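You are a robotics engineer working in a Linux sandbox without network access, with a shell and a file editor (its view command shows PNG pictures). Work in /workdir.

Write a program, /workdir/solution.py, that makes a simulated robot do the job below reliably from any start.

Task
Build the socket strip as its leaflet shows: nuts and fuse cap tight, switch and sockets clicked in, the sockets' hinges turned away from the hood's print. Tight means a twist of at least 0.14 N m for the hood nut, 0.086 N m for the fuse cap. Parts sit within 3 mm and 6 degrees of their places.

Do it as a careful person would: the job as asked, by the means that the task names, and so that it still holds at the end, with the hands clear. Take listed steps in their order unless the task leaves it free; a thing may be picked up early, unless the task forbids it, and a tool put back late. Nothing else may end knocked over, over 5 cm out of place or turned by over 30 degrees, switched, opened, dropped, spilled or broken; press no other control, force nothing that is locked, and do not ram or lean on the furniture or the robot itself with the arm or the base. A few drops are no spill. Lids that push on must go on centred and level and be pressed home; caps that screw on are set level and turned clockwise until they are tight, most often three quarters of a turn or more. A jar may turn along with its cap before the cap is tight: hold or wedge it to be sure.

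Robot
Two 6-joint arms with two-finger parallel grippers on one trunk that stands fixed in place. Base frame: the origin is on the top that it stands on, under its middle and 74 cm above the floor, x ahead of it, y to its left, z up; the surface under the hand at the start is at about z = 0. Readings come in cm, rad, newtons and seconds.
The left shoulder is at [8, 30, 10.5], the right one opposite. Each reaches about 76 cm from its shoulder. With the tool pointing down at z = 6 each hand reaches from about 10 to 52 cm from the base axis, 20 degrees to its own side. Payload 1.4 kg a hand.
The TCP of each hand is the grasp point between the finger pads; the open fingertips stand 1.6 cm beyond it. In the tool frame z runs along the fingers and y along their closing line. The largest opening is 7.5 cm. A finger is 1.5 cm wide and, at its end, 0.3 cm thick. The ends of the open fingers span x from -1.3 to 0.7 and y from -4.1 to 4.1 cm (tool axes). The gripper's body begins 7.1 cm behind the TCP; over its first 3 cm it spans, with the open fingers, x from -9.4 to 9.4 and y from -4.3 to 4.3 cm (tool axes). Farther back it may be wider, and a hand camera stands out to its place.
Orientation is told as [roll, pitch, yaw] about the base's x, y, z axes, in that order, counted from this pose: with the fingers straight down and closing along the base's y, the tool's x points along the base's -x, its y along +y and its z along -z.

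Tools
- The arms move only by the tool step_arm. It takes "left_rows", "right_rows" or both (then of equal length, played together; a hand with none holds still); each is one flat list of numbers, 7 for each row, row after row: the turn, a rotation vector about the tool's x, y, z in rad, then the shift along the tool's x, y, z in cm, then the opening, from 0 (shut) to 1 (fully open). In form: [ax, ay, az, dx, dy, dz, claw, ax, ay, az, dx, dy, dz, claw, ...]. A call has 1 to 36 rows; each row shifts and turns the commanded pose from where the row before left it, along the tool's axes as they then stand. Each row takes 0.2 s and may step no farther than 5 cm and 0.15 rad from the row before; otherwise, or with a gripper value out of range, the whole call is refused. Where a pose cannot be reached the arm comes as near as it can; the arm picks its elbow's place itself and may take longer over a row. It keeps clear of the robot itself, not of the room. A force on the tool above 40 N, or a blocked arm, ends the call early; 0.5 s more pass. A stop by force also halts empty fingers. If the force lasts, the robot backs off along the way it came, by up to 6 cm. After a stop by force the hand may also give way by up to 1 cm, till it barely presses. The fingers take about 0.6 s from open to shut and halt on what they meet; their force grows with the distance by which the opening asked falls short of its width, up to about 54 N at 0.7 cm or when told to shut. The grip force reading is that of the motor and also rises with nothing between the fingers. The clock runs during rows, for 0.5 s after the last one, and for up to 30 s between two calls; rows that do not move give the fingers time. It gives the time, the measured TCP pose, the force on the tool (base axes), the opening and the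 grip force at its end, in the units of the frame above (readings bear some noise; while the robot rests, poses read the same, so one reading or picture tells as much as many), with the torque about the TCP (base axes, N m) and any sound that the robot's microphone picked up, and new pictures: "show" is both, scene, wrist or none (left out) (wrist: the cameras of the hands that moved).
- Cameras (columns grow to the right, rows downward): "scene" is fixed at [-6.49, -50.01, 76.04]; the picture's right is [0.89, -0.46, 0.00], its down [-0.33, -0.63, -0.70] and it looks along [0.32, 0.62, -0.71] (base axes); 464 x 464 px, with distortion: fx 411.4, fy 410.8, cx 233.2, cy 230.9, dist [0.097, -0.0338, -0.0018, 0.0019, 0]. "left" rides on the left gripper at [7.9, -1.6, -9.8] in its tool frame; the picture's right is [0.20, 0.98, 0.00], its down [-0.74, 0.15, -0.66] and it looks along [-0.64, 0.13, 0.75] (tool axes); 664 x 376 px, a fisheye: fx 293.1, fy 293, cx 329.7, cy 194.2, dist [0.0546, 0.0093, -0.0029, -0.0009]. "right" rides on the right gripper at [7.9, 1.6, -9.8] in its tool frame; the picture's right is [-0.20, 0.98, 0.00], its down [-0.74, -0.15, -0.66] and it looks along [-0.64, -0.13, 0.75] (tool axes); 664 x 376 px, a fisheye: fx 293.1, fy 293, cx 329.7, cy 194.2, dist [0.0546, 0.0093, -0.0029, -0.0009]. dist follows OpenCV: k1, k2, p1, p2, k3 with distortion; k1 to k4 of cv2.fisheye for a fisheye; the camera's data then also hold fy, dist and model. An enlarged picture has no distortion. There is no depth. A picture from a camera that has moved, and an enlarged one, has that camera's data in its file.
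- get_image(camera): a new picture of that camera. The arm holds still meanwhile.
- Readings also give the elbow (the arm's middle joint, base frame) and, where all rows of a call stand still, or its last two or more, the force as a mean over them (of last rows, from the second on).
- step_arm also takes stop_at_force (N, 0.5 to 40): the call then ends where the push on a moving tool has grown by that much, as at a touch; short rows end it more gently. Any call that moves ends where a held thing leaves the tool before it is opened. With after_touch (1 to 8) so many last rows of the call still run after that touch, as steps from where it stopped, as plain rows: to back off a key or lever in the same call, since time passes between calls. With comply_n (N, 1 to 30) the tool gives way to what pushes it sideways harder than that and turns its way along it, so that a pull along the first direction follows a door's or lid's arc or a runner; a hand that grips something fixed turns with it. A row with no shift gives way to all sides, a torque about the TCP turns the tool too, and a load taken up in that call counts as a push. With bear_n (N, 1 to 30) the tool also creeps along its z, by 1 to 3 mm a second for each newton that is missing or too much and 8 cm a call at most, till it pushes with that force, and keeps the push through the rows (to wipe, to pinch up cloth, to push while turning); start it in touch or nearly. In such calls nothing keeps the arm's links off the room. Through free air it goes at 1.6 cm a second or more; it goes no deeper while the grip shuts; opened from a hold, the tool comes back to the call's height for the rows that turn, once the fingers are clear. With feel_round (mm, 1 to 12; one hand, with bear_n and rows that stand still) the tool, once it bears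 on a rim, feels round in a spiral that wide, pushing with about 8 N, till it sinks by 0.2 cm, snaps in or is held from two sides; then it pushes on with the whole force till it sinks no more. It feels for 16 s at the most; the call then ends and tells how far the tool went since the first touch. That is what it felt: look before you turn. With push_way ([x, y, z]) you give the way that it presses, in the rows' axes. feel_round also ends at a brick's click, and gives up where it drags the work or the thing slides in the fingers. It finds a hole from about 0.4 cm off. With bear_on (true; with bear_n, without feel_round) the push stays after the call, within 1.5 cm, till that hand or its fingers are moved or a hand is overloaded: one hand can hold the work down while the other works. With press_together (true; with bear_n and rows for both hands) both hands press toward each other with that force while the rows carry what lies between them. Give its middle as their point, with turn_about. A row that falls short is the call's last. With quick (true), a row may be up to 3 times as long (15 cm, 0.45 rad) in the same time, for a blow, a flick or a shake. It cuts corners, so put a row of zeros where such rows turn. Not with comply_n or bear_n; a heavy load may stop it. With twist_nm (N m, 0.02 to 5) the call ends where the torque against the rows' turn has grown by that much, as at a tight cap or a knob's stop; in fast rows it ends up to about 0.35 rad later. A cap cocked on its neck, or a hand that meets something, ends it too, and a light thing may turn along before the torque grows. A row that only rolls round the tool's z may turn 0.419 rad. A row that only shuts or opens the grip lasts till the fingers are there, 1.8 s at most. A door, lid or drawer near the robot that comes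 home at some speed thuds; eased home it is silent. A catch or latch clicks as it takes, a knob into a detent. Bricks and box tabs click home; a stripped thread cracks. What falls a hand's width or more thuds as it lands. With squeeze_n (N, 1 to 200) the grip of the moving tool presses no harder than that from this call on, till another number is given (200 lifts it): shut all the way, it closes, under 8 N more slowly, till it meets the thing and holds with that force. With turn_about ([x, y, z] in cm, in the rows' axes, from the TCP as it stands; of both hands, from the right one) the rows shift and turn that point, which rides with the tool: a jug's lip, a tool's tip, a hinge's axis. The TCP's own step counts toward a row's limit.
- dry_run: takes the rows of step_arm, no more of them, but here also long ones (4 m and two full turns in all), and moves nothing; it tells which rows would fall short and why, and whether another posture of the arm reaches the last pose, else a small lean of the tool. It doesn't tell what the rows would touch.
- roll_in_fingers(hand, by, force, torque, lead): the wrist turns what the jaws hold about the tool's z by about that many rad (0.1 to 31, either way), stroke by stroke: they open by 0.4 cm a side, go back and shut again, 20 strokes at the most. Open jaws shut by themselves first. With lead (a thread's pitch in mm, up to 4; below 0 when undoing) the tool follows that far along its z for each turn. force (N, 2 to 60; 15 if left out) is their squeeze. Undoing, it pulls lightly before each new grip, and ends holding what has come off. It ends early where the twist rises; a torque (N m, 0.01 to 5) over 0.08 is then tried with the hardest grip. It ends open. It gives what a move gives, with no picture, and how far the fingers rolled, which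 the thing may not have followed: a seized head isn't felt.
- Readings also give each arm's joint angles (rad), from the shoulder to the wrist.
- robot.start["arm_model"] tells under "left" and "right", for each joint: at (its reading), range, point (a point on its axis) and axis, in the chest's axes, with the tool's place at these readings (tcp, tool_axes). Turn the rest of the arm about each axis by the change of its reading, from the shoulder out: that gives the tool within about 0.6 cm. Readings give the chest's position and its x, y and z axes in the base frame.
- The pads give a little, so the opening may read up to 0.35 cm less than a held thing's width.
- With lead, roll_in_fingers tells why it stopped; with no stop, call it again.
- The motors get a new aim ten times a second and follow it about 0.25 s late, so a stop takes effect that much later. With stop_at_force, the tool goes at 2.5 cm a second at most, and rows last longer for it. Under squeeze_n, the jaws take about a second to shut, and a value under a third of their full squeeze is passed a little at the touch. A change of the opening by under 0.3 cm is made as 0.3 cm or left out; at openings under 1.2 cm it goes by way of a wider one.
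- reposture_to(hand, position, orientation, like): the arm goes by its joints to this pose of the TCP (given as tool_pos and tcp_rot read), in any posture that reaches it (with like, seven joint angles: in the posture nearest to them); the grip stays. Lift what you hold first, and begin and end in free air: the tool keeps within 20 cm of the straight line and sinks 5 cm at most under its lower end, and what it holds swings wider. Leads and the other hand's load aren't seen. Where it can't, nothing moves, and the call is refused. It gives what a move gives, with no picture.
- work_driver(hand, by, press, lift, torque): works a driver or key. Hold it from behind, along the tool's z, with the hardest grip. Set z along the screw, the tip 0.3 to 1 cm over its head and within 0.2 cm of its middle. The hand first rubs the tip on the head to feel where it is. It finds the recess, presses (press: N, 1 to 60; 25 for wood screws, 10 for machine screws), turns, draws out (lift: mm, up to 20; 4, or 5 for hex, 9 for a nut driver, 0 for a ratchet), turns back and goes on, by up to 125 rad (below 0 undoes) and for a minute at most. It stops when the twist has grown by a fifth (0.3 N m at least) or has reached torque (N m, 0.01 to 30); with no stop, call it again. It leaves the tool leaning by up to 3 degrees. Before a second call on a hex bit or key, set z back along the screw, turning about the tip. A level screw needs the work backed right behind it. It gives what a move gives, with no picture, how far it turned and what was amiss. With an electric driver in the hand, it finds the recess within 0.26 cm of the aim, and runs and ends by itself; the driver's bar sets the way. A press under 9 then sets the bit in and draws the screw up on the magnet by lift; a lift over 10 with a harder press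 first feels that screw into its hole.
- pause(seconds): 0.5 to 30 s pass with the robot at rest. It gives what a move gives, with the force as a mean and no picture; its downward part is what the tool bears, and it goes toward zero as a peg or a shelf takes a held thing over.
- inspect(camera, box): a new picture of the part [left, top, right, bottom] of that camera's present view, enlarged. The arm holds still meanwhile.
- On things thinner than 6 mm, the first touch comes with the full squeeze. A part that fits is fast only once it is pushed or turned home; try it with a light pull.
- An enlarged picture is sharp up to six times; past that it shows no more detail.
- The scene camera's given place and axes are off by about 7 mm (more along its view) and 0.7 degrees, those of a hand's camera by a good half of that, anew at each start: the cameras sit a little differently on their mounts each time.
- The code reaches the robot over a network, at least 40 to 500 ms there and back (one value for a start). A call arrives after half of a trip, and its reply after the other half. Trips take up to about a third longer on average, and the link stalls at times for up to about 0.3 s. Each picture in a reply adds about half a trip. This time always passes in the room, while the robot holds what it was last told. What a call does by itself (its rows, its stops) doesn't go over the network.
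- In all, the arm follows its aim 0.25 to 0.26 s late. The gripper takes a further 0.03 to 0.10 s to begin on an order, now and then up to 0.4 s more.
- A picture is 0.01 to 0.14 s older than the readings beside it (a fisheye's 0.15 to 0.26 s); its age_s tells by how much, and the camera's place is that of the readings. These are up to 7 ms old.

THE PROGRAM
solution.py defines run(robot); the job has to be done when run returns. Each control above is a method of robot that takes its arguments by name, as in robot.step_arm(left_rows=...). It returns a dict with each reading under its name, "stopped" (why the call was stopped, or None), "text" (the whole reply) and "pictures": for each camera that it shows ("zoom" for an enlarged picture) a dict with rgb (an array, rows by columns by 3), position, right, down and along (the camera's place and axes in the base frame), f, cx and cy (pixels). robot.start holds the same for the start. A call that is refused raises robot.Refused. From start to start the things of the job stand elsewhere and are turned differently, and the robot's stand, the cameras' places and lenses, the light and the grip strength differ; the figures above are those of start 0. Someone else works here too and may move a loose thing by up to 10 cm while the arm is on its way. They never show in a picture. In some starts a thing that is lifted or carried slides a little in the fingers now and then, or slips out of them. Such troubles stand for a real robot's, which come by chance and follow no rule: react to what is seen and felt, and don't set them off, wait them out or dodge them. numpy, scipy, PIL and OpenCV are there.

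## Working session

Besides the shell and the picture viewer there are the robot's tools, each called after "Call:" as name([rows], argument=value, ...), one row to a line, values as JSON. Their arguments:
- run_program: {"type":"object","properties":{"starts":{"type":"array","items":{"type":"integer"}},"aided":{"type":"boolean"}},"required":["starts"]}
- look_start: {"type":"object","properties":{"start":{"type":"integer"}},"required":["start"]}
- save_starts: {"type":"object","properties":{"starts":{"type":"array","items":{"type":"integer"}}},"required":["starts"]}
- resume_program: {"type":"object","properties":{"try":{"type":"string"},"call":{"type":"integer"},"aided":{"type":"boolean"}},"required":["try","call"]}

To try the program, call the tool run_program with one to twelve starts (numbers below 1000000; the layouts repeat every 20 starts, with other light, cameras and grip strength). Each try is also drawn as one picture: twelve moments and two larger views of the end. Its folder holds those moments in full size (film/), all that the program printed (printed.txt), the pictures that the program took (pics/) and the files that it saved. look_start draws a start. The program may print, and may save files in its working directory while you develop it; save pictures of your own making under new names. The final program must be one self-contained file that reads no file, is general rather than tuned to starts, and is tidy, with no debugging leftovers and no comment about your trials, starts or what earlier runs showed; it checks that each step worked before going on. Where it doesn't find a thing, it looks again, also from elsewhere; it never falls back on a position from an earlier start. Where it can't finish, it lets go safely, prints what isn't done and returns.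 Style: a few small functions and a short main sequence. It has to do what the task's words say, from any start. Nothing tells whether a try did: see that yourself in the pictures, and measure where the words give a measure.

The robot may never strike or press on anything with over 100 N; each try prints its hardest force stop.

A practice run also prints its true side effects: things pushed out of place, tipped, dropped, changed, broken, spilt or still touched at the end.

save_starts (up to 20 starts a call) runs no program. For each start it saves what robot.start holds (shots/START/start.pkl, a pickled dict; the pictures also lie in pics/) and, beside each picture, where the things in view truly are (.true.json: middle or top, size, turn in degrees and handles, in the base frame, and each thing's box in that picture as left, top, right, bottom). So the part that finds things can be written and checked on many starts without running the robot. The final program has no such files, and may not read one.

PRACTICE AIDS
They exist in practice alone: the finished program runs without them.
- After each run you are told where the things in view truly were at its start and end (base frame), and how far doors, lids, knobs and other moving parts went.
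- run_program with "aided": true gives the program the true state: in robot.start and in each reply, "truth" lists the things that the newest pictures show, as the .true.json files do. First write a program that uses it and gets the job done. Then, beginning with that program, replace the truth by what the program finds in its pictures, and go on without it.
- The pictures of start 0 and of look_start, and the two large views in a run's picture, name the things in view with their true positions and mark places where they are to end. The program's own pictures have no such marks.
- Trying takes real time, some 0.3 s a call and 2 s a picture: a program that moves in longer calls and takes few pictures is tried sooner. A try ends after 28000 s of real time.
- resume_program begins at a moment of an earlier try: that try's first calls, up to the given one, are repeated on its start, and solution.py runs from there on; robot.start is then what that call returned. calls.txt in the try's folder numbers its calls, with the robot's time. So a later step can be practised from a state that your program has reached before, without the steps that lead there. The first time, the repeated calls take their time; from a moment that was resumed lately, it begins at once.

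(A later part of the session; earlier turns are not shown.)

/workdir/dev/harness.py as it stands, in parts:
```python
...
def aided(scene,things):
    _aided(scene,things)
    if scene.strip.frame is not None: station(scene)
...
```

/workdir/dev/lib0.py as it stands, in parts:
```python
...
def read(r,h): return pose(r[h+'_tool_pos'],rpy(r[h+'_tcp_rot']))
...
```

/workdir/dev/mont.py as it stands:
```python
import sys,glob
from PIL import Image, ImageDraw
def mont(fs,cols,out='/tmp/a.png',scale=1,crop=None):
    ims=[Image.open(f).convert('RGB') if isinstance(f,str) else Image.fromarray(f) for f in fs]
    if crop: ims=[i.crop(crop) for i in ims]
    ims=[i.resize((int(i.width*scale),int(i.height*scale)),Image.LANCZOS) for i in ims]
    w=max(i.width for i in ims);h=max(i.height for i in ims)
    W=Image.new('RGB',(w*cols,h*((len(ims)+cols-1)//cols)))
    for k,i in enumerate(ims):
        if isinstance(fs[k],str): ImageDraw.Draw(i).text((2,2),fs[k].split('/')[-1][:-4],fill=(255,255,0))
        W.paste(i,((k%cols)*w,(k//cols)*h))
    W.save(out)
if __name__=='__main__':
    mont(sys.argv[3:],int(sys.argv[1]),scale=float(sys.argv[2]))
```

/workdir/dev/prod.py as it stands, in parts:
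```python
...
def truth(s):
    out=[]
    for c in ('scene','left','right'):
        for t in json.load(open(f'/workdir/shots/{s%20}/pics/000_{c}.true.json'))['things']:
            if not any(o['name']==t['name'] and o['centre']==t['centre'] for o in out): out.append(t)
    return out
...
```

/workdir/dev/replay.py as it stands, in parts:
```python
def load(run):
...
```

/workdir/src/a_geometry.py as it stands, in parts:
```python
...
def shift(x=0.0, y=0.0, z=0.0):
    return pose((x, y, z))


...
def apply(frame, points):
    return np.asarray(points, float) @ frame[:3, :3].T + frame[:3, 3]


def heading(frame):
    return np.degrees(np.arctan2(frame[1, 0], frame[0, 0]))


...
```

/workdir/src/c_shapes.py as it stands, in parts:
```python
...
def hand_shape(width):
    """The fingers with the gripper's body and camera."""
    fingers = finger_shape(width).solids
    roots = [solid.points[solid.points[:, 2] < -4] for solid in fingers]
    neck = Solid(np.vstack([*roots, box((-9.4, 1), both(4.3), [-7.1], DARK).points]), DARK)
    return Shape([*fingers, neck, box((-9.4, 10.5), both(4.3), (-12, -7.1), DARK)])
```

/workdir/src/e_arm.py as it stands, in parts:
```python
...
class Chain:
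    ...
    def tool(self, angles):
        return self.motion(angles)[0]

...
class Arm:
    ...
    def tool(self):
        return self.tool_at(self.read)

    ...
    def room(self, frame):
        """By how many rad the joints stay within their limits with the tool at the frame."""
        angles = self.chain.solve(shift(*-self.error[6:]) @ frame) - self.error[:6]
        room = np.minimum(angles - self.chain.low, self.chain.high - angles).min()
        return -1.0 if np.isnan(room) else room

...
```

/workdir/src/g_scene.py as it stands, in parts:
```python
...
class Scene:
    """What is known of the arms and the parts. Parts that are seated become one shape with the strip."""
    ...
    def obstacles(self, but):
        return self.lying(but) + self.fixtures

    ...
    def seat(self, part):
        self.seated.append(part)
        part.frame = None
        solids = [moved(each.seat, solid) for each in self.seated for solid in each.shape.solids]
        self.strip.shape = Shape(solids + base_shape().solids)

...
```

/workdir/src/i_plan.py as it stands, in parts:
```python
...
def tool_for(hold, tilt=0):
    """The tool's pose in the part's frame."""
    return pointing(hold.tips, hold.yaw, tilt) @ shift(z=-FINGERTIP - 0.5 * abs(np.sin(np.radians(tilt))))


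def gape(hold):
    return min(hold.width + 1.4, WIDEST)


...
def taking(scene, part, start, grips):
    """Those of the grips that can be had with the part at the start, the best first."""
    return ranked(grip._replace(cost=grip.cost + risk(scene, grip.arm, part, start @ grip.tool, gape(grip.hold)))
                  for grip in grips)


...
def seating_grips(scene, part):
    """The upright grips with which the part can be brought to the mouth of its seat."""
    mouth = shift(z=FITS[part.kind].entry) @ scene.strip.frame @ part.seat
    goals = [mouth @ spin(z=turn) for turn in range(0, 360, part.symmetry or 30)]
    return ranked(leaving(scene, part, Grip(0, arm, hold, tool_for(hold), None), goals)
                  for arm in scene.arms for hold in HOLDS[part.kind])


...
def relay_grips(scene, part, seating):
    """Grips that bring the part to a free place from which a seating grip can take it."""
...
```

```bash
cd /workdir && for s in 3 14 10; do echo == $s; cat runs/029_start$s/res.txt; tail -6 runs/029_start$s/trace.txt | cut -c1-250; done; echo; cat runs/029_start15/res.txt | cut -c1-260
```

```text
== 3
[18] pick hood left cost 1.1 yaw 0 tilt 0 to [33. 19.]
   grip off (+5 +1 -6|+0.3 -0.0 -0.3) w 5.98
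  [27] sight (-46 -809 +586|-0.8 +0.8 -0.0) base [ 0.  -0.3] w 5.98
+2-2:199/6 -4+1:188/4 +2-12:189/4 +3-4:112/-2 +0-9:58/3 -2-12:57/5 +3-11:58/6 +1-19:56/6 +8-5:4/1   inserted True (-0 +0 +4|-0.2 -0.2 -0.0) [] T[33.0, 19.1, 2.2] z[0.3, 4.2] yaw-87 tilt1 B[32.9, 19.2]-87
{'reposture_to': 2, 'step_arm': 120, 'inspect': 19, 'get_image': 2, 'dry_run': 0} cpu 4
[37] step_arm {'left_rows': 13} t 70.2 [33.03, 19.41, 4.11] F [3.0, -1.1, 5.7] w 5.98 left joints allow a turn about the tool's z of: [0.873, -3.316]
[38] step_arm {'left_rows': 13} t 73.5 [33.17, 19.34, 3.6] F [-1.3, 1.5, 1.0] w 5.98 left joints allow a turn about the tool's z of: [0.873, -3.316]
[39] step_arm {'left_rows': 1} t 74.4 [33.17, 19.36, 3.61] F [0.0, -0.1, 0.6] w 5.98 left joints allow a turn about the tool's z of: [0.873, -3.316]
[40] step_arm {'left_rows': 1} t 75.4 [33.17, 19.36, 3.61] F [0.6, 0.8, -0.5] w 7.47 left_mean force: [-0.39, -0.03, -0.22] | right_mean force: [0.85, 0.16, 0.43] | left joints allow a turn about the tool's z of: [0.873, -3.316]
[41] step_arm {'left_rows': 10} t 78.1 [33.07, 19.32, 6.31] F [-1.5, 1.7, -2.0] w 7.47 left joints allow a turn about the tool's z of: [0.873, -3.316]
[42]   fit base q=0.12 n=171 d=[ 0.19 -0.39  0.02] [-0.1 -0.  -0.5]
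== 14
[18] pick hood left cost 1.9 yaw 0 tilt 0 to [33. 12.]
   grip off (+4 +0 +7|+0.5 -0.2 +0.0) w 5.97
  [27] sight (-45 -807 +593|-0.6 +1.1 +0.1) base [-0.  -0.2] w 5.97
-2-10:138/-1 +1-2:68/-1 +2+1:53/4 -5+4:-0/1   inserted True (-0 +0 -1|-0.2 -0.3 -0.0) [] T[32.6, 12.2, 2.2] z[0.3, 4.2] yaw-88 tilt1 B[32.5, 12.2]-88
{'reposture_to': 2, 'step_arm': 85, 'inspect': 19, 'get_image': 3, 'dry_run': 0} cpu 5
[32] step_arm {'left_rows': 13} t 53.1 [32.96, 12.87, 4.03] F [0.7, -1.3, 3.5] w 5.97 left joints allow a turn about the tool's z of: [1.047, -3.142]
[33] step_arm {'left_rows': 13} t 56.4 [33.01, 12.93, 3.51] F [0.6, -1.0, 1.3] w 5.97 left joints allow a turn about the tool's z of: [1.047, -3.142]
[34] step_arm {'left_rows': 1} t 57.3 [32.99, 12.91, 3.52] F [-0.9, 0.2, -0.3] w 5.97 left joints allow a turn about the tool's z of: [1.047, -3.142]
[35] step_arm {'left_rows': 1} t 58.3 [33.0, 12.92, 3.52] F [0.7, 0.3, -0.4] w 7.47 left_mean force: [-0.5, -0.25, 0.15] | right_mean force: [0.79, 0.61, 1.12] | left joints allow a turn about the tool's z of: [1.047, -3.142]
[36] step_arm {'left_rows': 11} t 61.2 [32.88, 13.03, 6.26] F [-1.4, 0.2, -1.5] w 7.47 left joints allow a turn about the tool's z of: [1.047, -3.142]
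[37]   fit base q=0.24 n=169 d=[-0.02 -0.08 -0.  ] [-0.  -0.   0.1]
== 10
FAIL no hand can take the hood
{'reposture_to': 2, 'step_arm': 22, 'inspect': 12, 'get_image': 3} cpu 3
[12] step_arm {'right_rows': 11} t 18.1 [27.37, -34.92, 21.07] F [2.5, 1.4, 2.9] w 7.49 left_mean force: [1.59, -0.46, 2.05] | right_mean force: [1.52, 0.66, 3.5] | right joints allow a turn about the tool's z of: [2.269, -2.269]
[13] step_arm {'left_rows': 10} t 20.7 [31.67, 11.65, 13.02] F [-3.9, 3.7, -2.5] w 7.49 left_mean force: [-4.26, 2.34, -2.42] | right_mean force: [2.24, 0.6, 2.01] | left joints allow a turn about the tool's z of: [2.443, -1.745]
[14]   fit base q=0.76 n=1261 d=[-0.01 -0.54  0.08] [-1.9 -0.4  1.7]
[15] step_arm {'left_rows': 12} t 24.3 [31.87, 17.57, 12.94] F [2.8, -2.6, 1.2] w 7.49 left_mean force: [3.51, -2.76, 1.9] | right_mean force: [2.32, 0.51, 2.32] | left joints allow a turn about the tool's z of: [1.222, -2.967]
[16]   fit base q=0.76 n=1200 d=[-0.02  0.12 -0.03] [ 0.3 -0.3  0.2]
[16] CHECKPOINT hood

[18] pick hood left cost 1.2 yaw 0 tilt 0 to [31. 21.]
   grip off (+2 +0 +14|-0.0 -0.0 -0.1) w 5.97
  [26] sight (-11 -809 +617|-0.3 +0.5 -0.1) base [ 0.1 -0.1] w 5.97
-0-5:110/-1 -1-6:68/1 +5-8:66/7 +0-5:7/1   inserted True (-0 +0 +1|-0.1 -0.0 -0.0) [] T[31.1, 21.4, 2.2] z[0.3, 4.1] yaw-79 tilt0 B[31.1, 21.4]-79
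  [36] seating (-11 -0 +3|+0.1 +0.1 -0.2) base [-0.  -0.1] tool (-22 -14 +415
    T[31.1, 21.4, 2.2] z[0.3, 4.1] yaw-79 tilt0 B[31.1, 21.4]-79
[39] pick nut right cost 0.9 yaw 180 tilt 0 to [19. -7.]
   grip off (-28 +3 -12|+0.2 -1.1 -1.2) w 2.01
[54] pick nut left cost 1.1 yaw 240 tilt 0 to [29. 34.]
   grip off (-10 -26 +12|-0.1 -0.2 +0.9) w 2.07
  [63] sight (-7 -9 +257|+1.2 +0.2 -0.3) base [-0.1  0. ] w 2.07
-1-5:160/3 -8+2:161/4 -5-15:109/0 -4-16:49/0   inserted True (-5 -14 +42|-0.3 +0.2 +0.2) [] T[28.5, 34.2, 5.3] z[4.7, 5.9] yaw74 tilt0 B[31.1, 21.4]-78
  [68] sight (-7 -14 +53|+0.2 -0.0 +0.1) base [-0.  0.] w 2.07
    T[28.5, 34.2, 5.3] z[4.7, 5.9] yaw74 tilt0 B[31.1, 21.4]-78
  [71] seating (-4 -10 +51|-1.3 +1.0 +1.1) base [-0. -0.] tool (+3 +7 +65
       T[28.5, 34.2, 5.2] z[4.6, 5.8] yaw74 tilt0 B[31.1, 21.4]-78
   4N down3 w2.17 span150: |-7 w-0.23 r+0.04 F+5-1-0  |-8 w-0.16 r+0.07 F-3-1-2  |-4 w-0.26 r+0.05 F-5-3-2 
  [81] seating (-1 -5 +51|+5.5 -4.1 +0.6) base [-0.1  0.1] tool (-13 -13 +49
       T[28.5, 34.4, 5.1] z[4.5, 5.7] yaw-62 tilt0 B[31.1, 21.6]-79
   4N down3 w2.09 span150: |-9 w-0.19 r+0.06 F+2-1-2  |-17 w-0.26 r+0.07 F-4-2-3  |-6 w-0.18 r+0.05 F-2-2-2 
  [90] seating (-0 -6 +47|+4.8 -3.8 -1.1) base [0. 0.] tool (-6 -9 +60
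       T[28.6, 34.4, 5.1] z[4.5, 5.7] yaw154 tilt0 B[31.1, 21.6]-79
   4N down3 w2.11 span150: |-9 w-0.24 r+0.06 F+4-1-1  |-15 w-0.23 r+0.07 F-2-1-3  |-5 w-0.30 r+0.09 F-5-2-3 
  [100] seating (-4 -7 +40|+4.0 +0.6 +0.0) base [0.1 0.1] tool (-8 -9 +57
       T[28.7, 34.4, 5.1] z[4.5, 5.7] yaw12 tilt0 B[31.1, 21.7]-79
   4N down3 w2.07 span150: |-9 w-0.25 r+0.10 F+6-0-1  |-9 w-0.17 r-0.01 F-2-1-3  |-9 w-0.26 r+0.10 F-4-1-3 
  [110] seating (-5 -4 +42|-1.2 +1.2 -0.1) base [0. 0.] tool (-6 -2 +62
       T[28.7, 34.5, 5.1] z[4.5, 5.7] yaw-137 tilt0 B[31.1, 21.7]-79
   4N down3 w2.13 span150: |-11 w-0.26 r+0.10 F+4-1-1  |-11 w-0.23 r+0.04 F-4-2-3  |-10 w-0.27 r+0.12 F-4-1-2 
  [120] seating (-4 -2 +39|+3.8 -1.7 -1.1) base [0.  0.1] tool (-13 -7 +50
       T[28.8, 34.6, 5.0] z[4.4, 5.6] yaw81 tilt0 B[31.2, 21.9]-80
   4N down3 w2.13 span150: |-10 w-0.23 r+0.05 F+5+0-0  |-15 w-0.23 r+0.05 F-3-1-3  |-12 w-0.33 r+0.08 F-5-1-3 
  [130] seating (-4 -5 +32|+3.0 -1.4 -0.2) base [0.  0.1] tool (-8 -5 +44
       T[28.8, 34.7, 5.0] z[4.4, 5.6] yaw-62 tilt0 B[31.1, 21.9]-80
   4N down3 w2.13 span150: |-11 w-0.26 r+0.09 F+5-0-0  |-14 w-0.25 r+0.06 F-3-2-3  |-10 w-0.34 r+0.08 F-5-3-3 
  [140] seating (-2 -5 +28|+5.1 -2.4 -1.1) base [0.  0.2] tool (-9 -6 +33
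       T[28.9, 34.8, 5.0] z[4.4, 5.6] yaw155 tilt0 B[31.2, 22.0]-80
   4N down3 w2.11 span150: |-12 w-0.25 r+0.11 F+4-0-1  |-9 w-0.22 r+0.05 F-4-2-4  |-8 w-0.29 r+0.11 F-5-2-3 
  [150] seating (-3 -6 +24|+5.1 -1.0 +0.0) base [-0.1  0.1] tool (-13 -17 +39
       T[28.9, 34.9, 4.9] z[4.3, 5.5] yaw12 tilt0 B[31.1, 22.1]-80
   4N down3 w2.05 span150: |-11 w-0.28 r+0.08 F+6-0-0  |-9 w-0.21 r+0.06 F-4-2-3  |-10 w-0.41 r+0.08 F-7-3-3 
  [160] seating (-1 -5 +24|+4.5 -4.3 -0.2) base [0.  0.1] tool (-6 -4 +34
       T[28.9, 35.0, 4.9] z[4.3, 5.5] yaw-131 tilt0 B[31.1, 22.2]-80
   4N down3 w2.13 span150: |-5 w-0.26 r+0.08 F+7-0+0  |-6 w-0.18 r+0.11 F-2-2-2  |-5 w-0.27 r+0.04 F-5-2-3 
  [169] seating (-3 -3 +20|+5.9 -3.6 +0.4) base [ 0. -0.] tool (-9 -7 +28
       T[29.0, 35.1, 4.9] z[4.3, 5.5] yaw85 tilt0 B[31.2, 22.3]-80
   4N down3 w2.07 span150: |-9 w-0.27 r+0.06 F+6-0-0  |-6 w-0.19 r+0.06 F-2-3-3  |-10 w-0.26 r+0.06 F-3-2-2 
  [178] seating (-7 -10 +8|+4.3 -1.1 +0.1) base [0.1 0. ] tool (-2 +1 +25
       T[29.2, 35.0, 4.8] z[4.2, 5.4] yaw-62 tilt0 B[31.2, 22.2]-81
   4N down3 w2.09 span150: |-4 w-0.19 r+0.02 F+6+0-1  |-9 w-0.24 r+0.01 F-5-3-4  |-6 w-0.21 r+0.06 F-3-2-2 
  [187] seating (-2 -6 +11|+5.0 -4.5 +0.1) base [0. 0.] tool (-6 -4 +18
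       T[29.2, 35.1, 4.8] z[4.2, 5.4] yaw154 tilt0 B[31.2, 22.3]-81
   6N down10 w2.09 span60: |-12 w-0.20 r+0.09 F+2-1-7  |-7 w-0.14 r+0.08 F+1-1-7  |-8 w-0.14 r+0.09 F+2-1-7  |-9 w-0.16 r+0.01 F+1-2-7  |-10 w-0.19 r+0.08 F-2-2-7  |-14 w-0.29 r+0.08 F-6-2-8 
  [200] seating (+0 -11 -0|+4.0 -1.6 +0.6) base [0.1 0.5] tool (-65 +3 -5
       T[29.3, 35.6, 4.8] z[4.2, 5.4] yaw93 tilt0 B[31.3, 22.8]-81
   9N down10 w2.13 span60: |-8 w-0.20 r+0.07 F+5+0-8  |-6 w-0.14 r+0.07 F+2-1-9  |-10 w-0.17 r+0.05 F+3-1-8  |-9 w-0.13 r+0.03 F+1-1-8  |-5 w-0.13 r+0.11 F-2-2-10  |-12 w-0.20 r+0.04 F-3-2-9 
  [213] seating (+0 -3 +5|+4.6 +1.6 +0.1) base [ 0. -0.] tool (-1 -3 +10
       T[29.4, 35.6, 4.8] z[4.2, 5.4] yaw34 tilt0 B[31.3, 22.7]-81
   13N down10 w2.11 span60: |-11 w-0.19 r+0.09 F+3+0-8  |-9 w-0.17 r+0.07 F+4-0-7  |-7 w-0.12 r+0.11 F+4+0-7  |-7 w-0.12 r+0.09 F+3-1-7  |-11 w-0.16 r+0.08 F-1-1-8  |-9 w-0.24 r+0.05 F-5-3-9 
  [225] seating (-4 -2 +10|+2.9 +3.1 -0.8) base [ 0. -0.] tool (-5 +2 +5
       T[29.4, 35.5, 4.8] z[4.2, 5.4] yaw-16 tilt0 B[31.3, 22.7]-81
  [227] seating (-2 -3 +11|-0.5 +0.6 -0.8) base [-0.   0.1] tool (-17 +15 +210
    T[29.4, 35.5, 4.8] z[4.2, 5.4] yaw-16 tilt0 B[31.3, 22.7]-81
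[229] pick nut left cost 1.1 yaw 0 tilt 0 to [34.  8.]
   grip off (+17 +4 -1|+0.1 -0.6 +1.2) w 2.01
  [239] sight (-16 +21 +220|+1.4 -0.3 -0.8) base [-0.1  0.1] w 2.01
-18+12:134/3 -27+22:133/4 -36+25:134/4 -34+7:134/4 -14+31:133/4 -39+14:134/3   [246] sight (-26 +6 +139|+0.0 +0.5 +0.1) base [-0.2  0. ] w 2.01
+1-5:137/5 -12+20:134/5 -24-25:137/4   inserted False (-24 -17 +140|-1.6 +0.3 -0.2) [] T[33.4, 8.3, 6.4] z[5.7, 7.1] yaw68 tilt3 B[31.3, 22.7]-81
  [250] sight (-22 -24 +140|-1.0 +0.2 -0.3) base [-0.  0.] w 2.01
-13+7:137/3   [252] sight (-14 +8 +137|+0.1 +0.5 -0.4) base [-0.  0.] w 2.01
    T[33.1, 8.5, 6.4] z[5.7, 7.1] yaw67 tilt2 B[31.3, 22.7]-81
  [255] seating (-1 -45 -1|+1.4 -0.4 +0.1) base [-0. -0.] tool (-31 +6 +170
       T[30.3, -1.7, 1.1] z[-0.4, 2.5] yaw-72 tilt90 B[31.3, 22.7]-81
   4N down3 w0.44 span150: |-6 w-0.29 r+0.06 F+9-7+1  |-10 w-0.14 r+0.08 F-1-0-3  |-1 w-0.13 r+0.03 F-3+1-2 
  [265] seating (+5 +6 -2|+0.8 +0.3 -0.0) base [ 0.2 -0.2] tool (+17 +2 +8
       T[30.3, -1.7, 1.0] z[-0.4, 2.5] yaw-72 tilt90 B[31.3, 22.3]-82
   4N down3 w0.42 span150: |1 w-0.24 r+0.05 F+8-7+1  |-7 w-0.10 r+0.04 F-1-0-3  |-9 w-0.12 r+0.02 F-1-0-2 
  [275] seating (+9 +17 +13|+0.5 -1.6 -0.3) base [-0.   0.2] tool (+1 +6 +3
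       T[30.3, -1.7, 1.0] z[-0.4, 2.5] yaw-72 tilt90 B[31.3, 22.6]-82
   4N down3 w0.42 span150: |-6 w-0.35 r+0.08 F+10-8+2  |-6 w-0.09 r+0.04 F-0-1-2  |-3 w-0.14 r+0.07 F-3+1-3 
  [285] seating (-0 +1 -6|+1.8 -2.4 +0.0) base [0. 0.] tool (+4 -1 +16
       T[30.3, -1.7, 1.0] z[-0.4, 2.5] yaw-72 tilt90 B[31.3, 22.7]-82
   6N down10 w0.44 span60: |-9 w-0.23 r+0.03 F+7-5-6  |-12 w-0.20 r+0.09 F+7-5-5  |-9 w-0.10 r+0.12 F+4-3-7  |-12 w-0.10 r+0.08 F+3-2-7  |-10 w-0.13 r+0.05 F-1+0-9  |-12 w-0.28 r+0.06 F-7+5-11 
  [298] seating (+2 +4 -2|-1.3 -0.8 +0.1) base [ 0.2 -0.1] tool (+24 +31 -8
       T[30.3, -1.7, 1.0] z[-0.4, 2.5] yaw-72 tilt90 B[31.3, 22.6]-82
   9N down10 w0.42 span60: |-9 w-0.24 r+0.08 F+8-6-6  |-7 w-0.14 r+0.10 F+6-5-6  |-5 w-0.04 r+0.05 F+8-6-6  |-7 w-0.05 r+0.03 F+3-2-8  |-10 w-0.13 r+0.04 F-2+1-9  |-5 w-0.06 r+0.03 F-1+0-8 
  [311] seating (+10 +1 +4|+0.1 -2.0 -0.3) base [ 0.  -0.1] tool (+11 +19 -3
       T[30.3, -1.7, 1.0] z[-0.4, 2.5] yaw-72 tilt90 B[31.3, 22.6]-82
   13N down10 w0.42 span60: |-15 w-0.30 r+0.05 F+7-5-6  |-10 w-0.17 r+0.05 F+6-4-7  |-11 w-0.15 r+0.06 F+7-5-6  |-9 w-0.07 r+0.06 F+6-5-6  |-7 w-0.07 r+0.07 F+1-1-9  |-7 w-0.07 r+0.09 F-0-0-9 
  [324] seating (+5 -1 +0|+0.9 -3.0 -0.0) base [ 0.  -0.1] tool (+11 +19 +3
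       T[30.3, -1.7, 1.0] z[-0.4, 2.5] yaw-72 tilt90 B[31.3, 22.5]-82
   18N down10 w0.4 span60: |-12 w-0.27 r+0.08 F+8-6-6  |-10 w-0.16 r+0.10 F+7-5-6  |-11 w-0.12 r+0.06 F+6-4-7  |-8 w-0.06 r+0.09 F+4-3-8  |-10 w-0.09 r+0.04 F+0-1-9  |-11 w-0.16 r+0.08 F-2+1-10 
  [337] seating (+12 +6 +14|-0.3 -1.2 -0.4) base [ 0.  -0.1] tool (+11 +16 +15
       T[30.3, -1.7, 1.0] z[-0.4, 2.5] yaw-72 tilt90 B[31.3, 22.4]-82
   25N down10 w0.36 span60: |-10 w-0.35 r+0.03 F+13-8-5  |-10 w-0.21 r+0.07 F+9-6-6  |-7 w-0.15 r+0.07 F+12-9-5  |-11 w-0.10 r+0.01 F+6-5-7  |-6 w-0.03 r+0.08 F+3-3-8  |-4 w-0.07 r+0.03 F-1+1-10 
  [350] seating (-4 -3 -8|+0.6 -1.0 -0.2) base [-0.  -0.1] tool (+13 +16 +29
       T[30.3, -1.7, 1.0] z[-0.4, 2.5] yaw-72 tilt90 B[31.3, 22.3]-83
   40N down10 w0.36 span60: |-17 w-0.29 r+0.16 F+9-5-6  |-12 w-0.15 r+0.13 F+6-4-7  |-9 w-0.11 r+0.11 F+6-5-7  |-17 w-0.13 r+0.14 F+6-4-7  |-9 w-0.09 r+0.11 F-0+0-9  |-8 w-0.11 r+0.12 F-1+1-10 
  [363] seating (+10 +9 +13|+0.7 -1.6 -0.2) base [ 0.  -0.1] tool (+8 +13 +12
       T[30.3, -1.7, 1.0] z[-0.4, 2.5] yaw-72 tilt90 B[31.3, 22.1]-83
  [365] seating (+36 +17 -10|-0.7 +1.5 +0.1) base [-0.1  0. ] tool (+10 +35 +200
    T[30.3, -1.7, 1.0] z[-0.4, 2.5] yaw-72 tilt90 B[31.3, 22.1]-83
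{'reposture_to': 2, 'step_arm': 1264, 'inspect': 92, 'get_image': 7, 'dry_run': 3} cpu 31
```

```bash
cd /workdir && grep -n "fit" runs/029_start15/trace.txt | sed -n '/\[22[5-9]\]/,/\[25[3-5]\]/p' | cut -c1-200; ls runs/029_start15/fit023*.jpg; python3 dev/mont.py 3 1 runs/029_start15/fit0{063,068,081,237,239,246}.jpg
```

```text
262:[225]   fit base q=0.55 n=417 d=[0.06 0.02 0.06] [-0.2 -0.1 -0.1]
263:[225]   fit nut q=0.54 n=82 d=[-0.04 -0.02  0.1 ] [ 2.9  3.1 -0.8]
264:[225]   fit nut q=0.53 n=82 d=[-0.04 -0.02 -0.24] [ 2.3  3.  -1.1]
266:[227]   fit base q=0.57 n=444 d=[-0.07 -0.03  0.03] [-0.3  0.1  0.1]
267:[227]   fit nut q=0.63 n=90 d=[-0.02 -0.02  0.58] [ 2.1  1.1 -0.3]
268:[227]   fit nut q=0.66 n=103 d=[-0.02 -0.03  0.11] [-0.5  0.6 -0.8]
269:[227]   fit nut q=0.61 n=102 d=[-0.03 -0.   -0.34] [-0.7  0.5 -0.4]
270:[227]   fit nut q=0.64 n=99 d=[-0.03  0.03 -0.8 ] [-0.4  0.5 -0.4]
273:[231]   fit nut q=0.66 n=160 d=[-0.37 -0.61  0.18] [-0.  -2.3  0.4]
279:[237]   fit nut q=0.77 n=129 d=[ 0.1   0.1  -0.04] [ 0.3 -0.4  0.9]
282:[239]   fit base q=0.70 n=397 d=[0.06 0.16 0.08] [ 1.1 -0.9 -0. ]
283:[239]   fit nut q=0.63 n=91 d=[ 0.02 -0.   -0.03] [ 0.1  0.  -0.1]
290:[246]   fit base q=0.64 n=361 d=[ 0.08 -0.06 -0.07] [ 1.  -0.5 -0.2]
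291:[246]   fit nut q=0.68 n=86 d=[-0.01  0.    0.  ] [0.1 0.  0.1]
295:[250]   fit base q=0.64 n=378 d=[ 0.03 -0.02 -0.09] [ 0.3 -0.4 -0.1]
296:[250]   fit nut q=0.72 n=85 d=[-0.01 -0.01  0.02] [ 0.   0.1 -0.2]
298:[252]   fit base q=0.66 n=366 d=[-0.    0.06 -0.08] [ 0.7 -0.4  0. ]
299:[252]   fit nut q=0.69 n=85 d=[ 0.    0.   -0.01] [0. 0. 0.]
303:[255]   fit base q=0.65 n=345 d=[ 0.04 -0.   -0.08] [ 0.5 -0.4 -0.2]
runs/029_start15/fit0231.jpg
runs/029_start15/fit0237.jpg
runs/029_start15/fit0239.jpg
```

View /tmp/a.png

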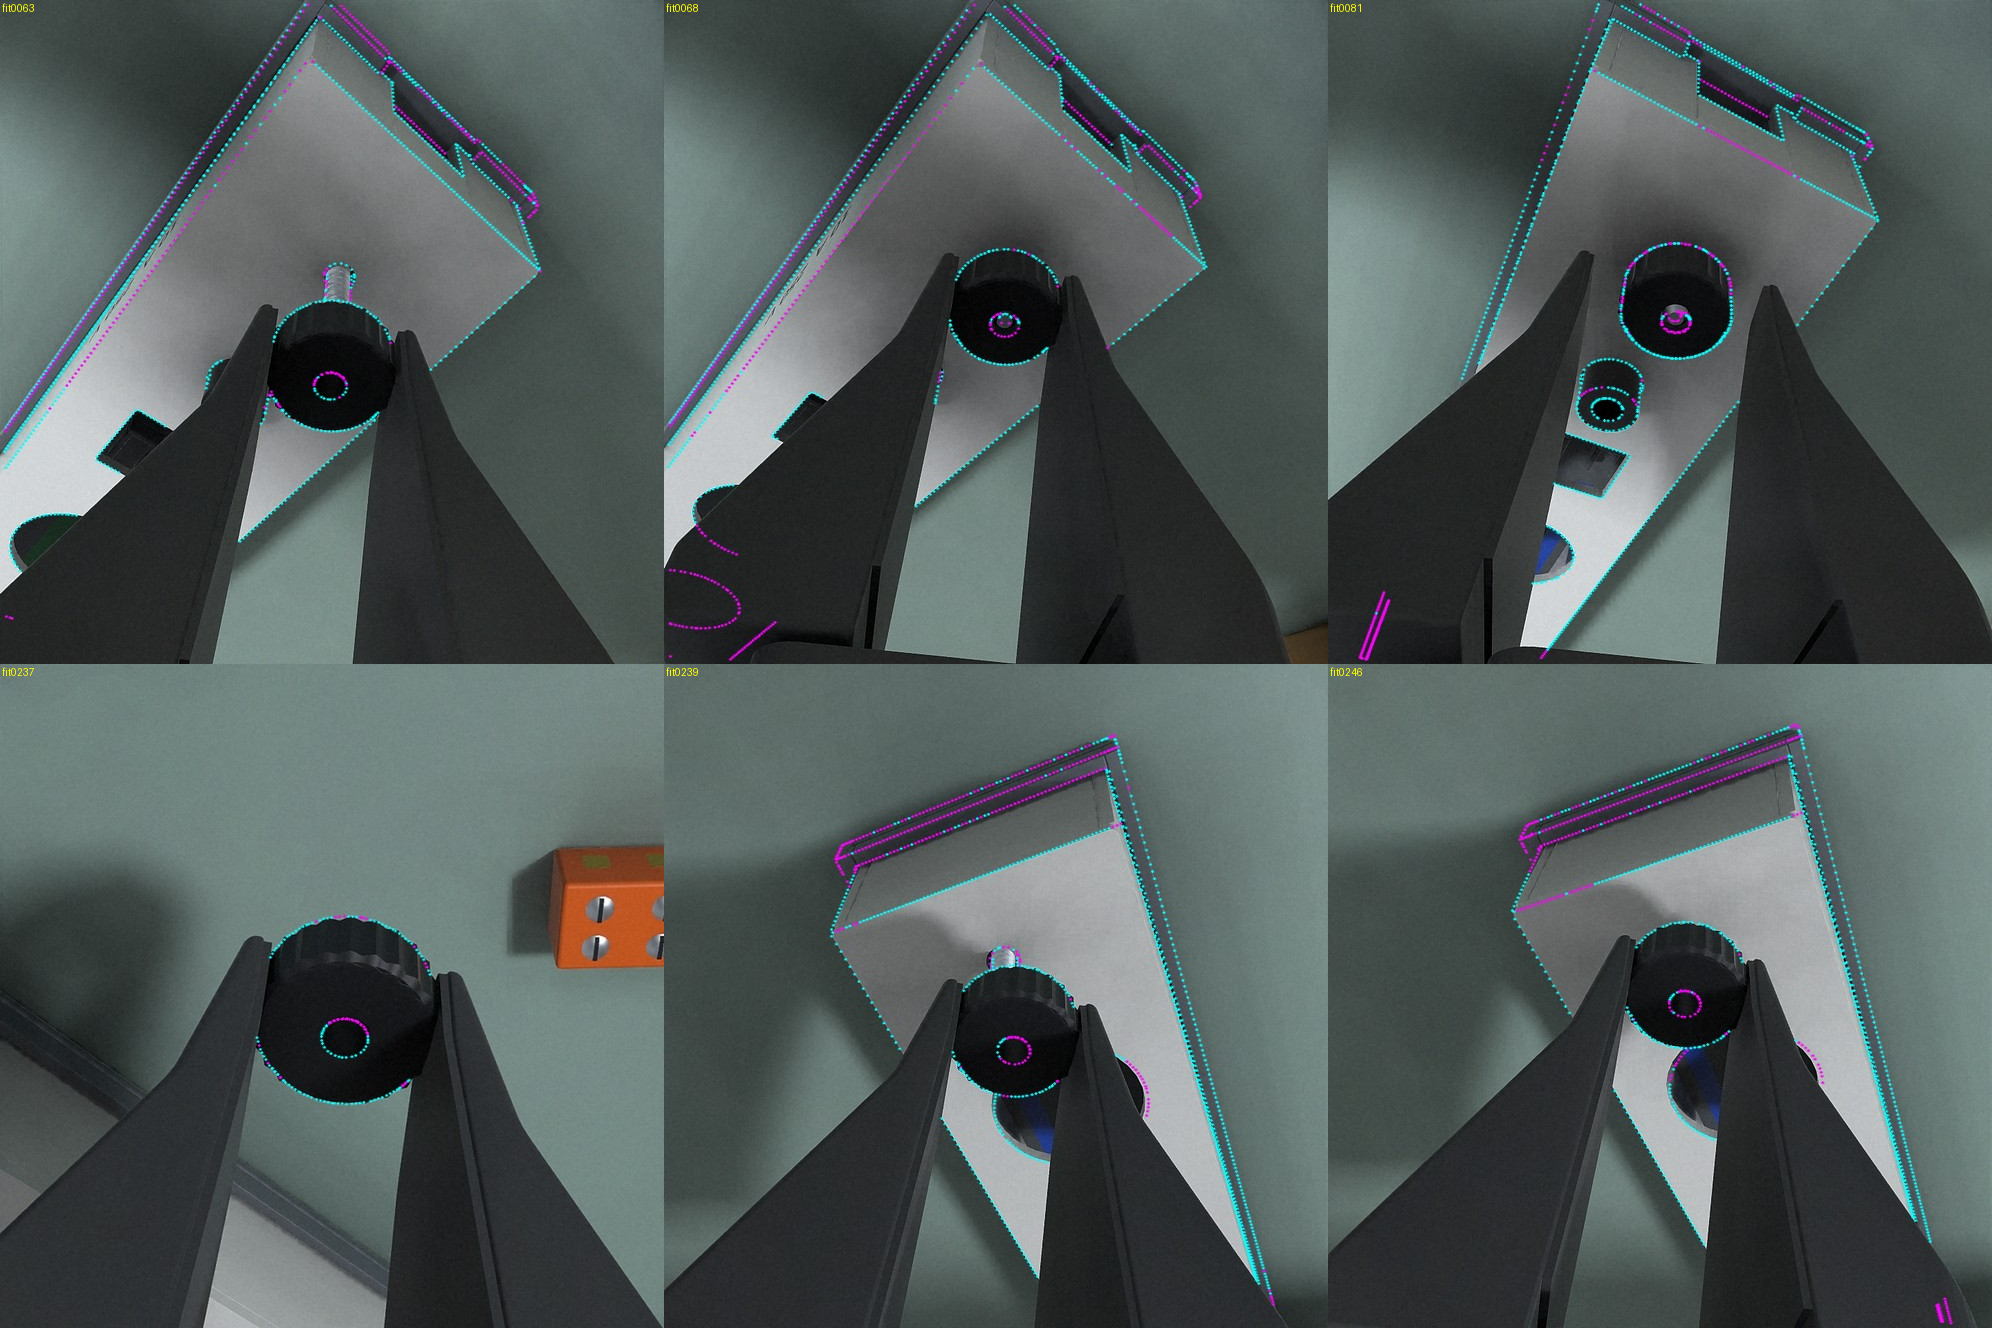

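```bash
cd /workdir && cat > dev/plan_all.py <<'E'
exec(open('/workdir/dev/prod.py').read()); exec(open('/workdir/dev/harness.py').read())
def world(s):
    class R: start=pickle.load(open(f'/workdir/shots/{s}/start.pkl','rb'))
    scene=Scene(R); aided(scene,truth(s)); return scene
def plan(s,verbose=False):
    scene=world(s); out=[]
    for part in scene.kit:
        if part.frame is None: out.append(part.kind+'?'); scene.seat(part); continue
        txt=part.kind+':'
        for k in range(3):
            seaters=seating_grips(scene,part); g=taking(scene,part,part.frame,seaters)
            if g: txt+=g[0].arm.hand[0].upper()+'%.0f'%g[0].cost; break
            g=relay_grips(scene,part,seaters)
            if not g: txt+='NONE(%d)'%len(seaters); break
            txt+='%s%.0f/%.0f>'%(g[0].arm.hand[0],np.degrees(np.arccos(-g[0].tool[2,2])),g[0].cost); part.frame=g[0].goal
        out.append(txt); scene.seat(part)
    return f'{s} '+' '.join(out)
if __name__=='__main__':
    from multiprocessing import Pool
    for l in Pool(2).map(plan,[int(a) for a in sys.argv[1:]] or range(20)): print(l)
E
time OMP_NUM_THREADS=1 python3 dev/plan_all.py
```

```text
0 bar:L4 bar:L1 bar:L4 gland:L1 block:L1 hood:L1 nut:L2 nut:R1 fuse:L1 cap:L1 switch:L1 socket:L3 socket:r0/1>L1 socket:R2
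1 bar:L4 bar:L2 bar:L4 gland:L1 block:L1 hood:L1 nut:L1 nut:L1 fuse:L2 cap:r20/2>L1 switch:L1 socket:r10/1>L1 socket:r0/1>L1 socket:l10/2>L2
2 bar:L4 bar:L1 bar:L4 gland:L1 block:L1 hood:L1 nut:r20/2>L1 nut:R1 fuse:L1 cap:L3 switch:L1 socket:r0/1>L1 socket:l10/1>L1 socket:r0/1>L2
3 bar:L4 bar:L1 bar:L4 gland:L3 block? hood:L1 nut:L1 nut:L1 fuse:L1 cap:L1 switch:L1 socket:l0/1>L1 socket:L1 socket:l40/7>L1
4 bar:L4 bar:NONE(2) bar:L4 gland:L2 block:l20/3>L1 hood:L1 nut:L1 nut:l20/2>L1 fuse:L1 cap:l30/8>L1 switch:L1 socket:r0/1>L1 socket:L1 socket:r0/1>L1
5 bar:L4 bar:L3 bar:NONE(2) gland:L1 block:L4 hood:L1 nut:L2 nut:L1 fuse:L1 cap:L1 switch:r0/1>L1 socket:L1 socket:r10/2>L1 socket:r0/1>L2
6 bar:L4 bar:L1 bar:L4 gland:L1 block:L1 hood:L1 nut:L1 nut:R1 fuse:L2 cap:L1 switch:L1 socket:L1 socket:L2 socket:r0/1>L2
7 bar:L4 bar:L2 bar:L4 gland:L1 block:L1 hood:L1 nut:L1 nut:L1 fuse:L1 cap:r0/1>L2 switch:L2 socket:r0/1>L1 socket:r10/2>L1 socket:L2
8 bar:L4 bar:L1 bar:L4 gland:L1 block:L1 hood:L1 nut:L1 nut:L1 fuse:L1 cap:L1 switch:l10/1>L1 socket:L1 socket:L1 socket:l0/1>L1
9 bar:L5 bar:L1 bar:L4 gland:NONE(1) block:L1 hood:L1 nut:L1 nut:L1 fuse:L1 cap:L1 switch:L1 socket:L1 socket:L1 socket:l0/1>L1
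10 bar:L4 bar:L1 bar:L4 gland:L1 block:L1 hood:l0/1>L2 nut:r0/1>L1 nut:L1 fuse:L2 cap:L1 switch:L1 socket:r0/1>L1 socket:r0/1>L1 socket:L2
11 bar:L4 bar:L1 bar:L4 gland:L2 block:L1 hood:L1 nut:r20/3>L1 nut:R1 fuse:L1 cap:L1 switch:l10/2>L1 socket:L1 socket:r0/1>L1 socket:r0/1>R4
12 bar:L4 bar:l10/1>L1 bar:L4 gland:l0/1>L1 block:L1 hood:L1 nut:l40/9>L1 nut:l30/10>L1 fuse:L1 cap:L2 switch:L2 socket:L1 socket:l0/1>L1 socket:l0/1>L1
13 bar:L4 bar:L1 bar:L7 gland:L1 block:L4 hood:L1 nut:L1 nut:L3 fuse:L1 cap:L1 switch:L1 socket:l0/1>L1 socket:L1 socket:l10/1>L1
14 bar:L4 bar:L1 bar:L4 gland:L1 block:L1 hood:L1 nut:L1 nut:l20/3>L1 fuse:L1 cap:L1 switch:L1 socket:r0/1>L1 socket:r0/1>L2 socket:r10/1>L2
15 bar:L4 bar:L1 bar:L4 gland:L1 block:L1 hood:L1 nut:L4 nut:L1 fuse:L1 cap:L1 switch:L1 socket:l0/1>L1 socket:L3 socket:r10/1>L1
16 bar:L4 bar:L1 bar:L4 gland:L1 block:l20/6>L1 hood:L1 nut:L1 nut:R1 fuse:L1 cap:r0/1>L2 switch:L1 socket:L1 socket:r0/1>L1 socket:R3
17 bar:L4 bar:L1 bar:L4 gland:L1 block:L1 hood:L1 nut:L1 nut? fuse:L1 cap:L1 switch:L1 socket:r0/1>L1 socket:L1 socket:r10/2>L1
18 bar:L4 bar:L1 bar:L4 gland:L1 block:L1 hood:L2 nut:r0/1>L1 nut:R1 fuse:L1 cap:L1 switch:r30/4>L1 socket:r0/1>L1 socket:r0/1>L1 socket:R7
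19 bar:L4 bar:L1 bar:L4 gland:l20/2>L1 block:L1 hood:L1 nut:L1 nut:R3 fuse:L1 cap:L1 switch:L1 socket:R2 socket:R1 socket:r0/1>R1
real	0m52.703s
user	1m34.717s
sys	0m0.677s
```

```bash
cd /workdir && cat > /tmp/t.py <<'E'
__name__='x'; exec(open('/workdir/dev/plan_all.py').read())
def why(s,i):
    scene=world(s)
    for p in scene.kit[:i]: scene.seat(p)
    part=scene.kit[i]; print(s,part.name,part.frame[:2,3],heading(part.frame),'seaters',[(g.arm.hand,g.hold.yaw,round(g.cost,1)) for g in seating_grips(scene,part)])
    for arm in scene.arms[:1]:
        for hold in HOLDS[part.kind]:
            for tilt in TILTS:
                tool=part.frame@tool_for(hold,tilt); hand=hand_shape(round(gape(hold),1))
                gaps=[(round(min(o.shape.gap(apply(inv(o.frame)@tool,hand.wire),1),hand.gap(apply(inv(tool)@o.frame,o.shape.points),1)),2),o.name) for o in scene.obstacles(part)]
                print('  ',hold.yaw,tilt,'room %.2f %.2f'%(arm.room(tool),arm.room(shift(z=2.5)@tool)),min(gaps),'low %.2f'%apply(tool,hand.points)[:,2].min())
why(4,1); why(5,2); why(9,3)
E
python3 /tmp/t.py
```

```text
4 green bar [53.3 39.6] -93.0 seaters [('left', 0, np.float64(0.4)), ('left', 180, np.float64(0.4))]
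   0 0 room 0.27 0.17 (np.float64(-0.21), 'fixture') low 0.30
   0 10 room 0.16 0.05 (np.float64(-0.23), 'fixture') low 0.30
   0 20 room 0.02 -0.12 (np.float64(-0.25), 'fixture') low 0.29
   0 30 room -1.00 -1.00 (np.float64(-0.35), 'fixture') low 0.27
   0 40 room -1.00 -1.00 (np.float64(-0.37), 'fixture') low 0.22
   0 -15 room 0.37 0.28 (np.float64(-0.18), 'fixture') low 0.31
   0 -30 room 0.43 0.35 (np.float64(-0.79), 'fixture') low 0.29
   180 0 room 0.15 0.03 (np.float64(-0.16), 'fixture') low 0.30
   180 10 room 0.25 0.15 (np.float64(-0.15), 'fixture') low 0.30
   180 20 room 0.33 0.23 (np.float64(-0.28), 'fixture') low 0.29
   180 30 room 0.38 0.29 (np.float64(-0.71), 'fixture') low 0.27
   180 40 room 0.41 0.32 (np.float64(-1.09), 'fixture') low 0.22
   180 -15 room -1.00 -1.00 (np.float64(-0.19), 'fixture') low 0.31
   180 -30 room -1.00 -1.00 (np.float64(-0.23), 'fixture') low 0.29
5 blue bar [53.5 13.2] 91.0 seaters [('left', 0, np.float64(4.1)), ('left', 180, np.float64(4.1))]
   0 0 room 0.19 0.07 (np.float64(-0.4), 'fixture') low 0.30
   0 10 room -0.01 -1.00 (np.float64(-0.4), 'fixture') low 0.30
   0 20 room -1.00 -1.00 (np.float64(-1.24), 'fixture') low 0.29
   0 30 room -1.00 -1.00 (np.float64(-1.5), 'fixture') low 0.27
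   0 40 room -1.00 -1.00 (np.float64(-1.42), 'fixture') low 0.22
   0 -15 room 0.30 0.27 (np.float64(-0.35), 'fixture') low 0.31
   0 -30 room 0.38 0.38 (np.float64(-1.29), 'fixture') low 0.29
   180 0 room -1.00 -1.00 (np.float64(-0.38), 'fixture') low 0.30
   180 10 room 0.13 -1.00 (np.float64(-0.38), 'fixture') low 0.30
   180 20 room 0.29 0.17 (np.float64(-0.85), 'fixture') low 0.29
   180 30 room 0.40 0.30 (np.float64(-1.24), 'fixture') low 0.27
   180 40 room 0.49 0.40 (np.float64(-1.2), 'fixture') low 0.22
   180 -15 room -1.00 -1.00 (np.float64(-0.54), 'fixture') low 0.31
   180 -30 room -1.00 -1.00 (np.float64(-1.42), 'fixture') low 0.29
9 gland [44.876 60.718] 129.00000000000003 seaters [('left', 180, np.float64(0.6))]
   0 0 room 0.13 -0.00 (np.float64(1.0), 'base') low 0.70
   0 10 room 0.10 -0.05 (np.float64(0.91), 'fixture') low 0.70
   0 20 room 0.03 -1.00 (np.float64(-0.69), 'fixture') low 0.69
   0 30 room -0.10 -1.00 (np.float64(-1.81), 'fixture') low 0.67
   0 40 room -1.00 -1.00 (np.float64(-1.82), 'fixture') low 0.62
   0 -15 room 0.12 -0.00 (np.float64(1.0), 'base') low 0.71
   0 -30 room 0.05 -1.00 (np.float64(1.0), 'base') low 0.69
   180 0 room 0.10 -1.00 (np.float64(1.0), 'base') low 0.75
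   180 10 room 0.11 -0.03 (np.float64(1.0), 'base') low 0.75
   180 20 room 0.10 -0.04 (np.float64(1.0), 'base') low 0.74
   180 30 room 0.06 -0.09 (np.float64(1.0), 'base') low 0.72
   180 40 room -0.03 -1.00 (np.float64(1.0), 'base') low 0.67
   180 -15 room -0.01 -1.00 (np.float64(1.0), 'base') low 0.76
   180 -30 room -1.00 -1.00 (np.float64(-0.68), 'fixture') low 0.74
```

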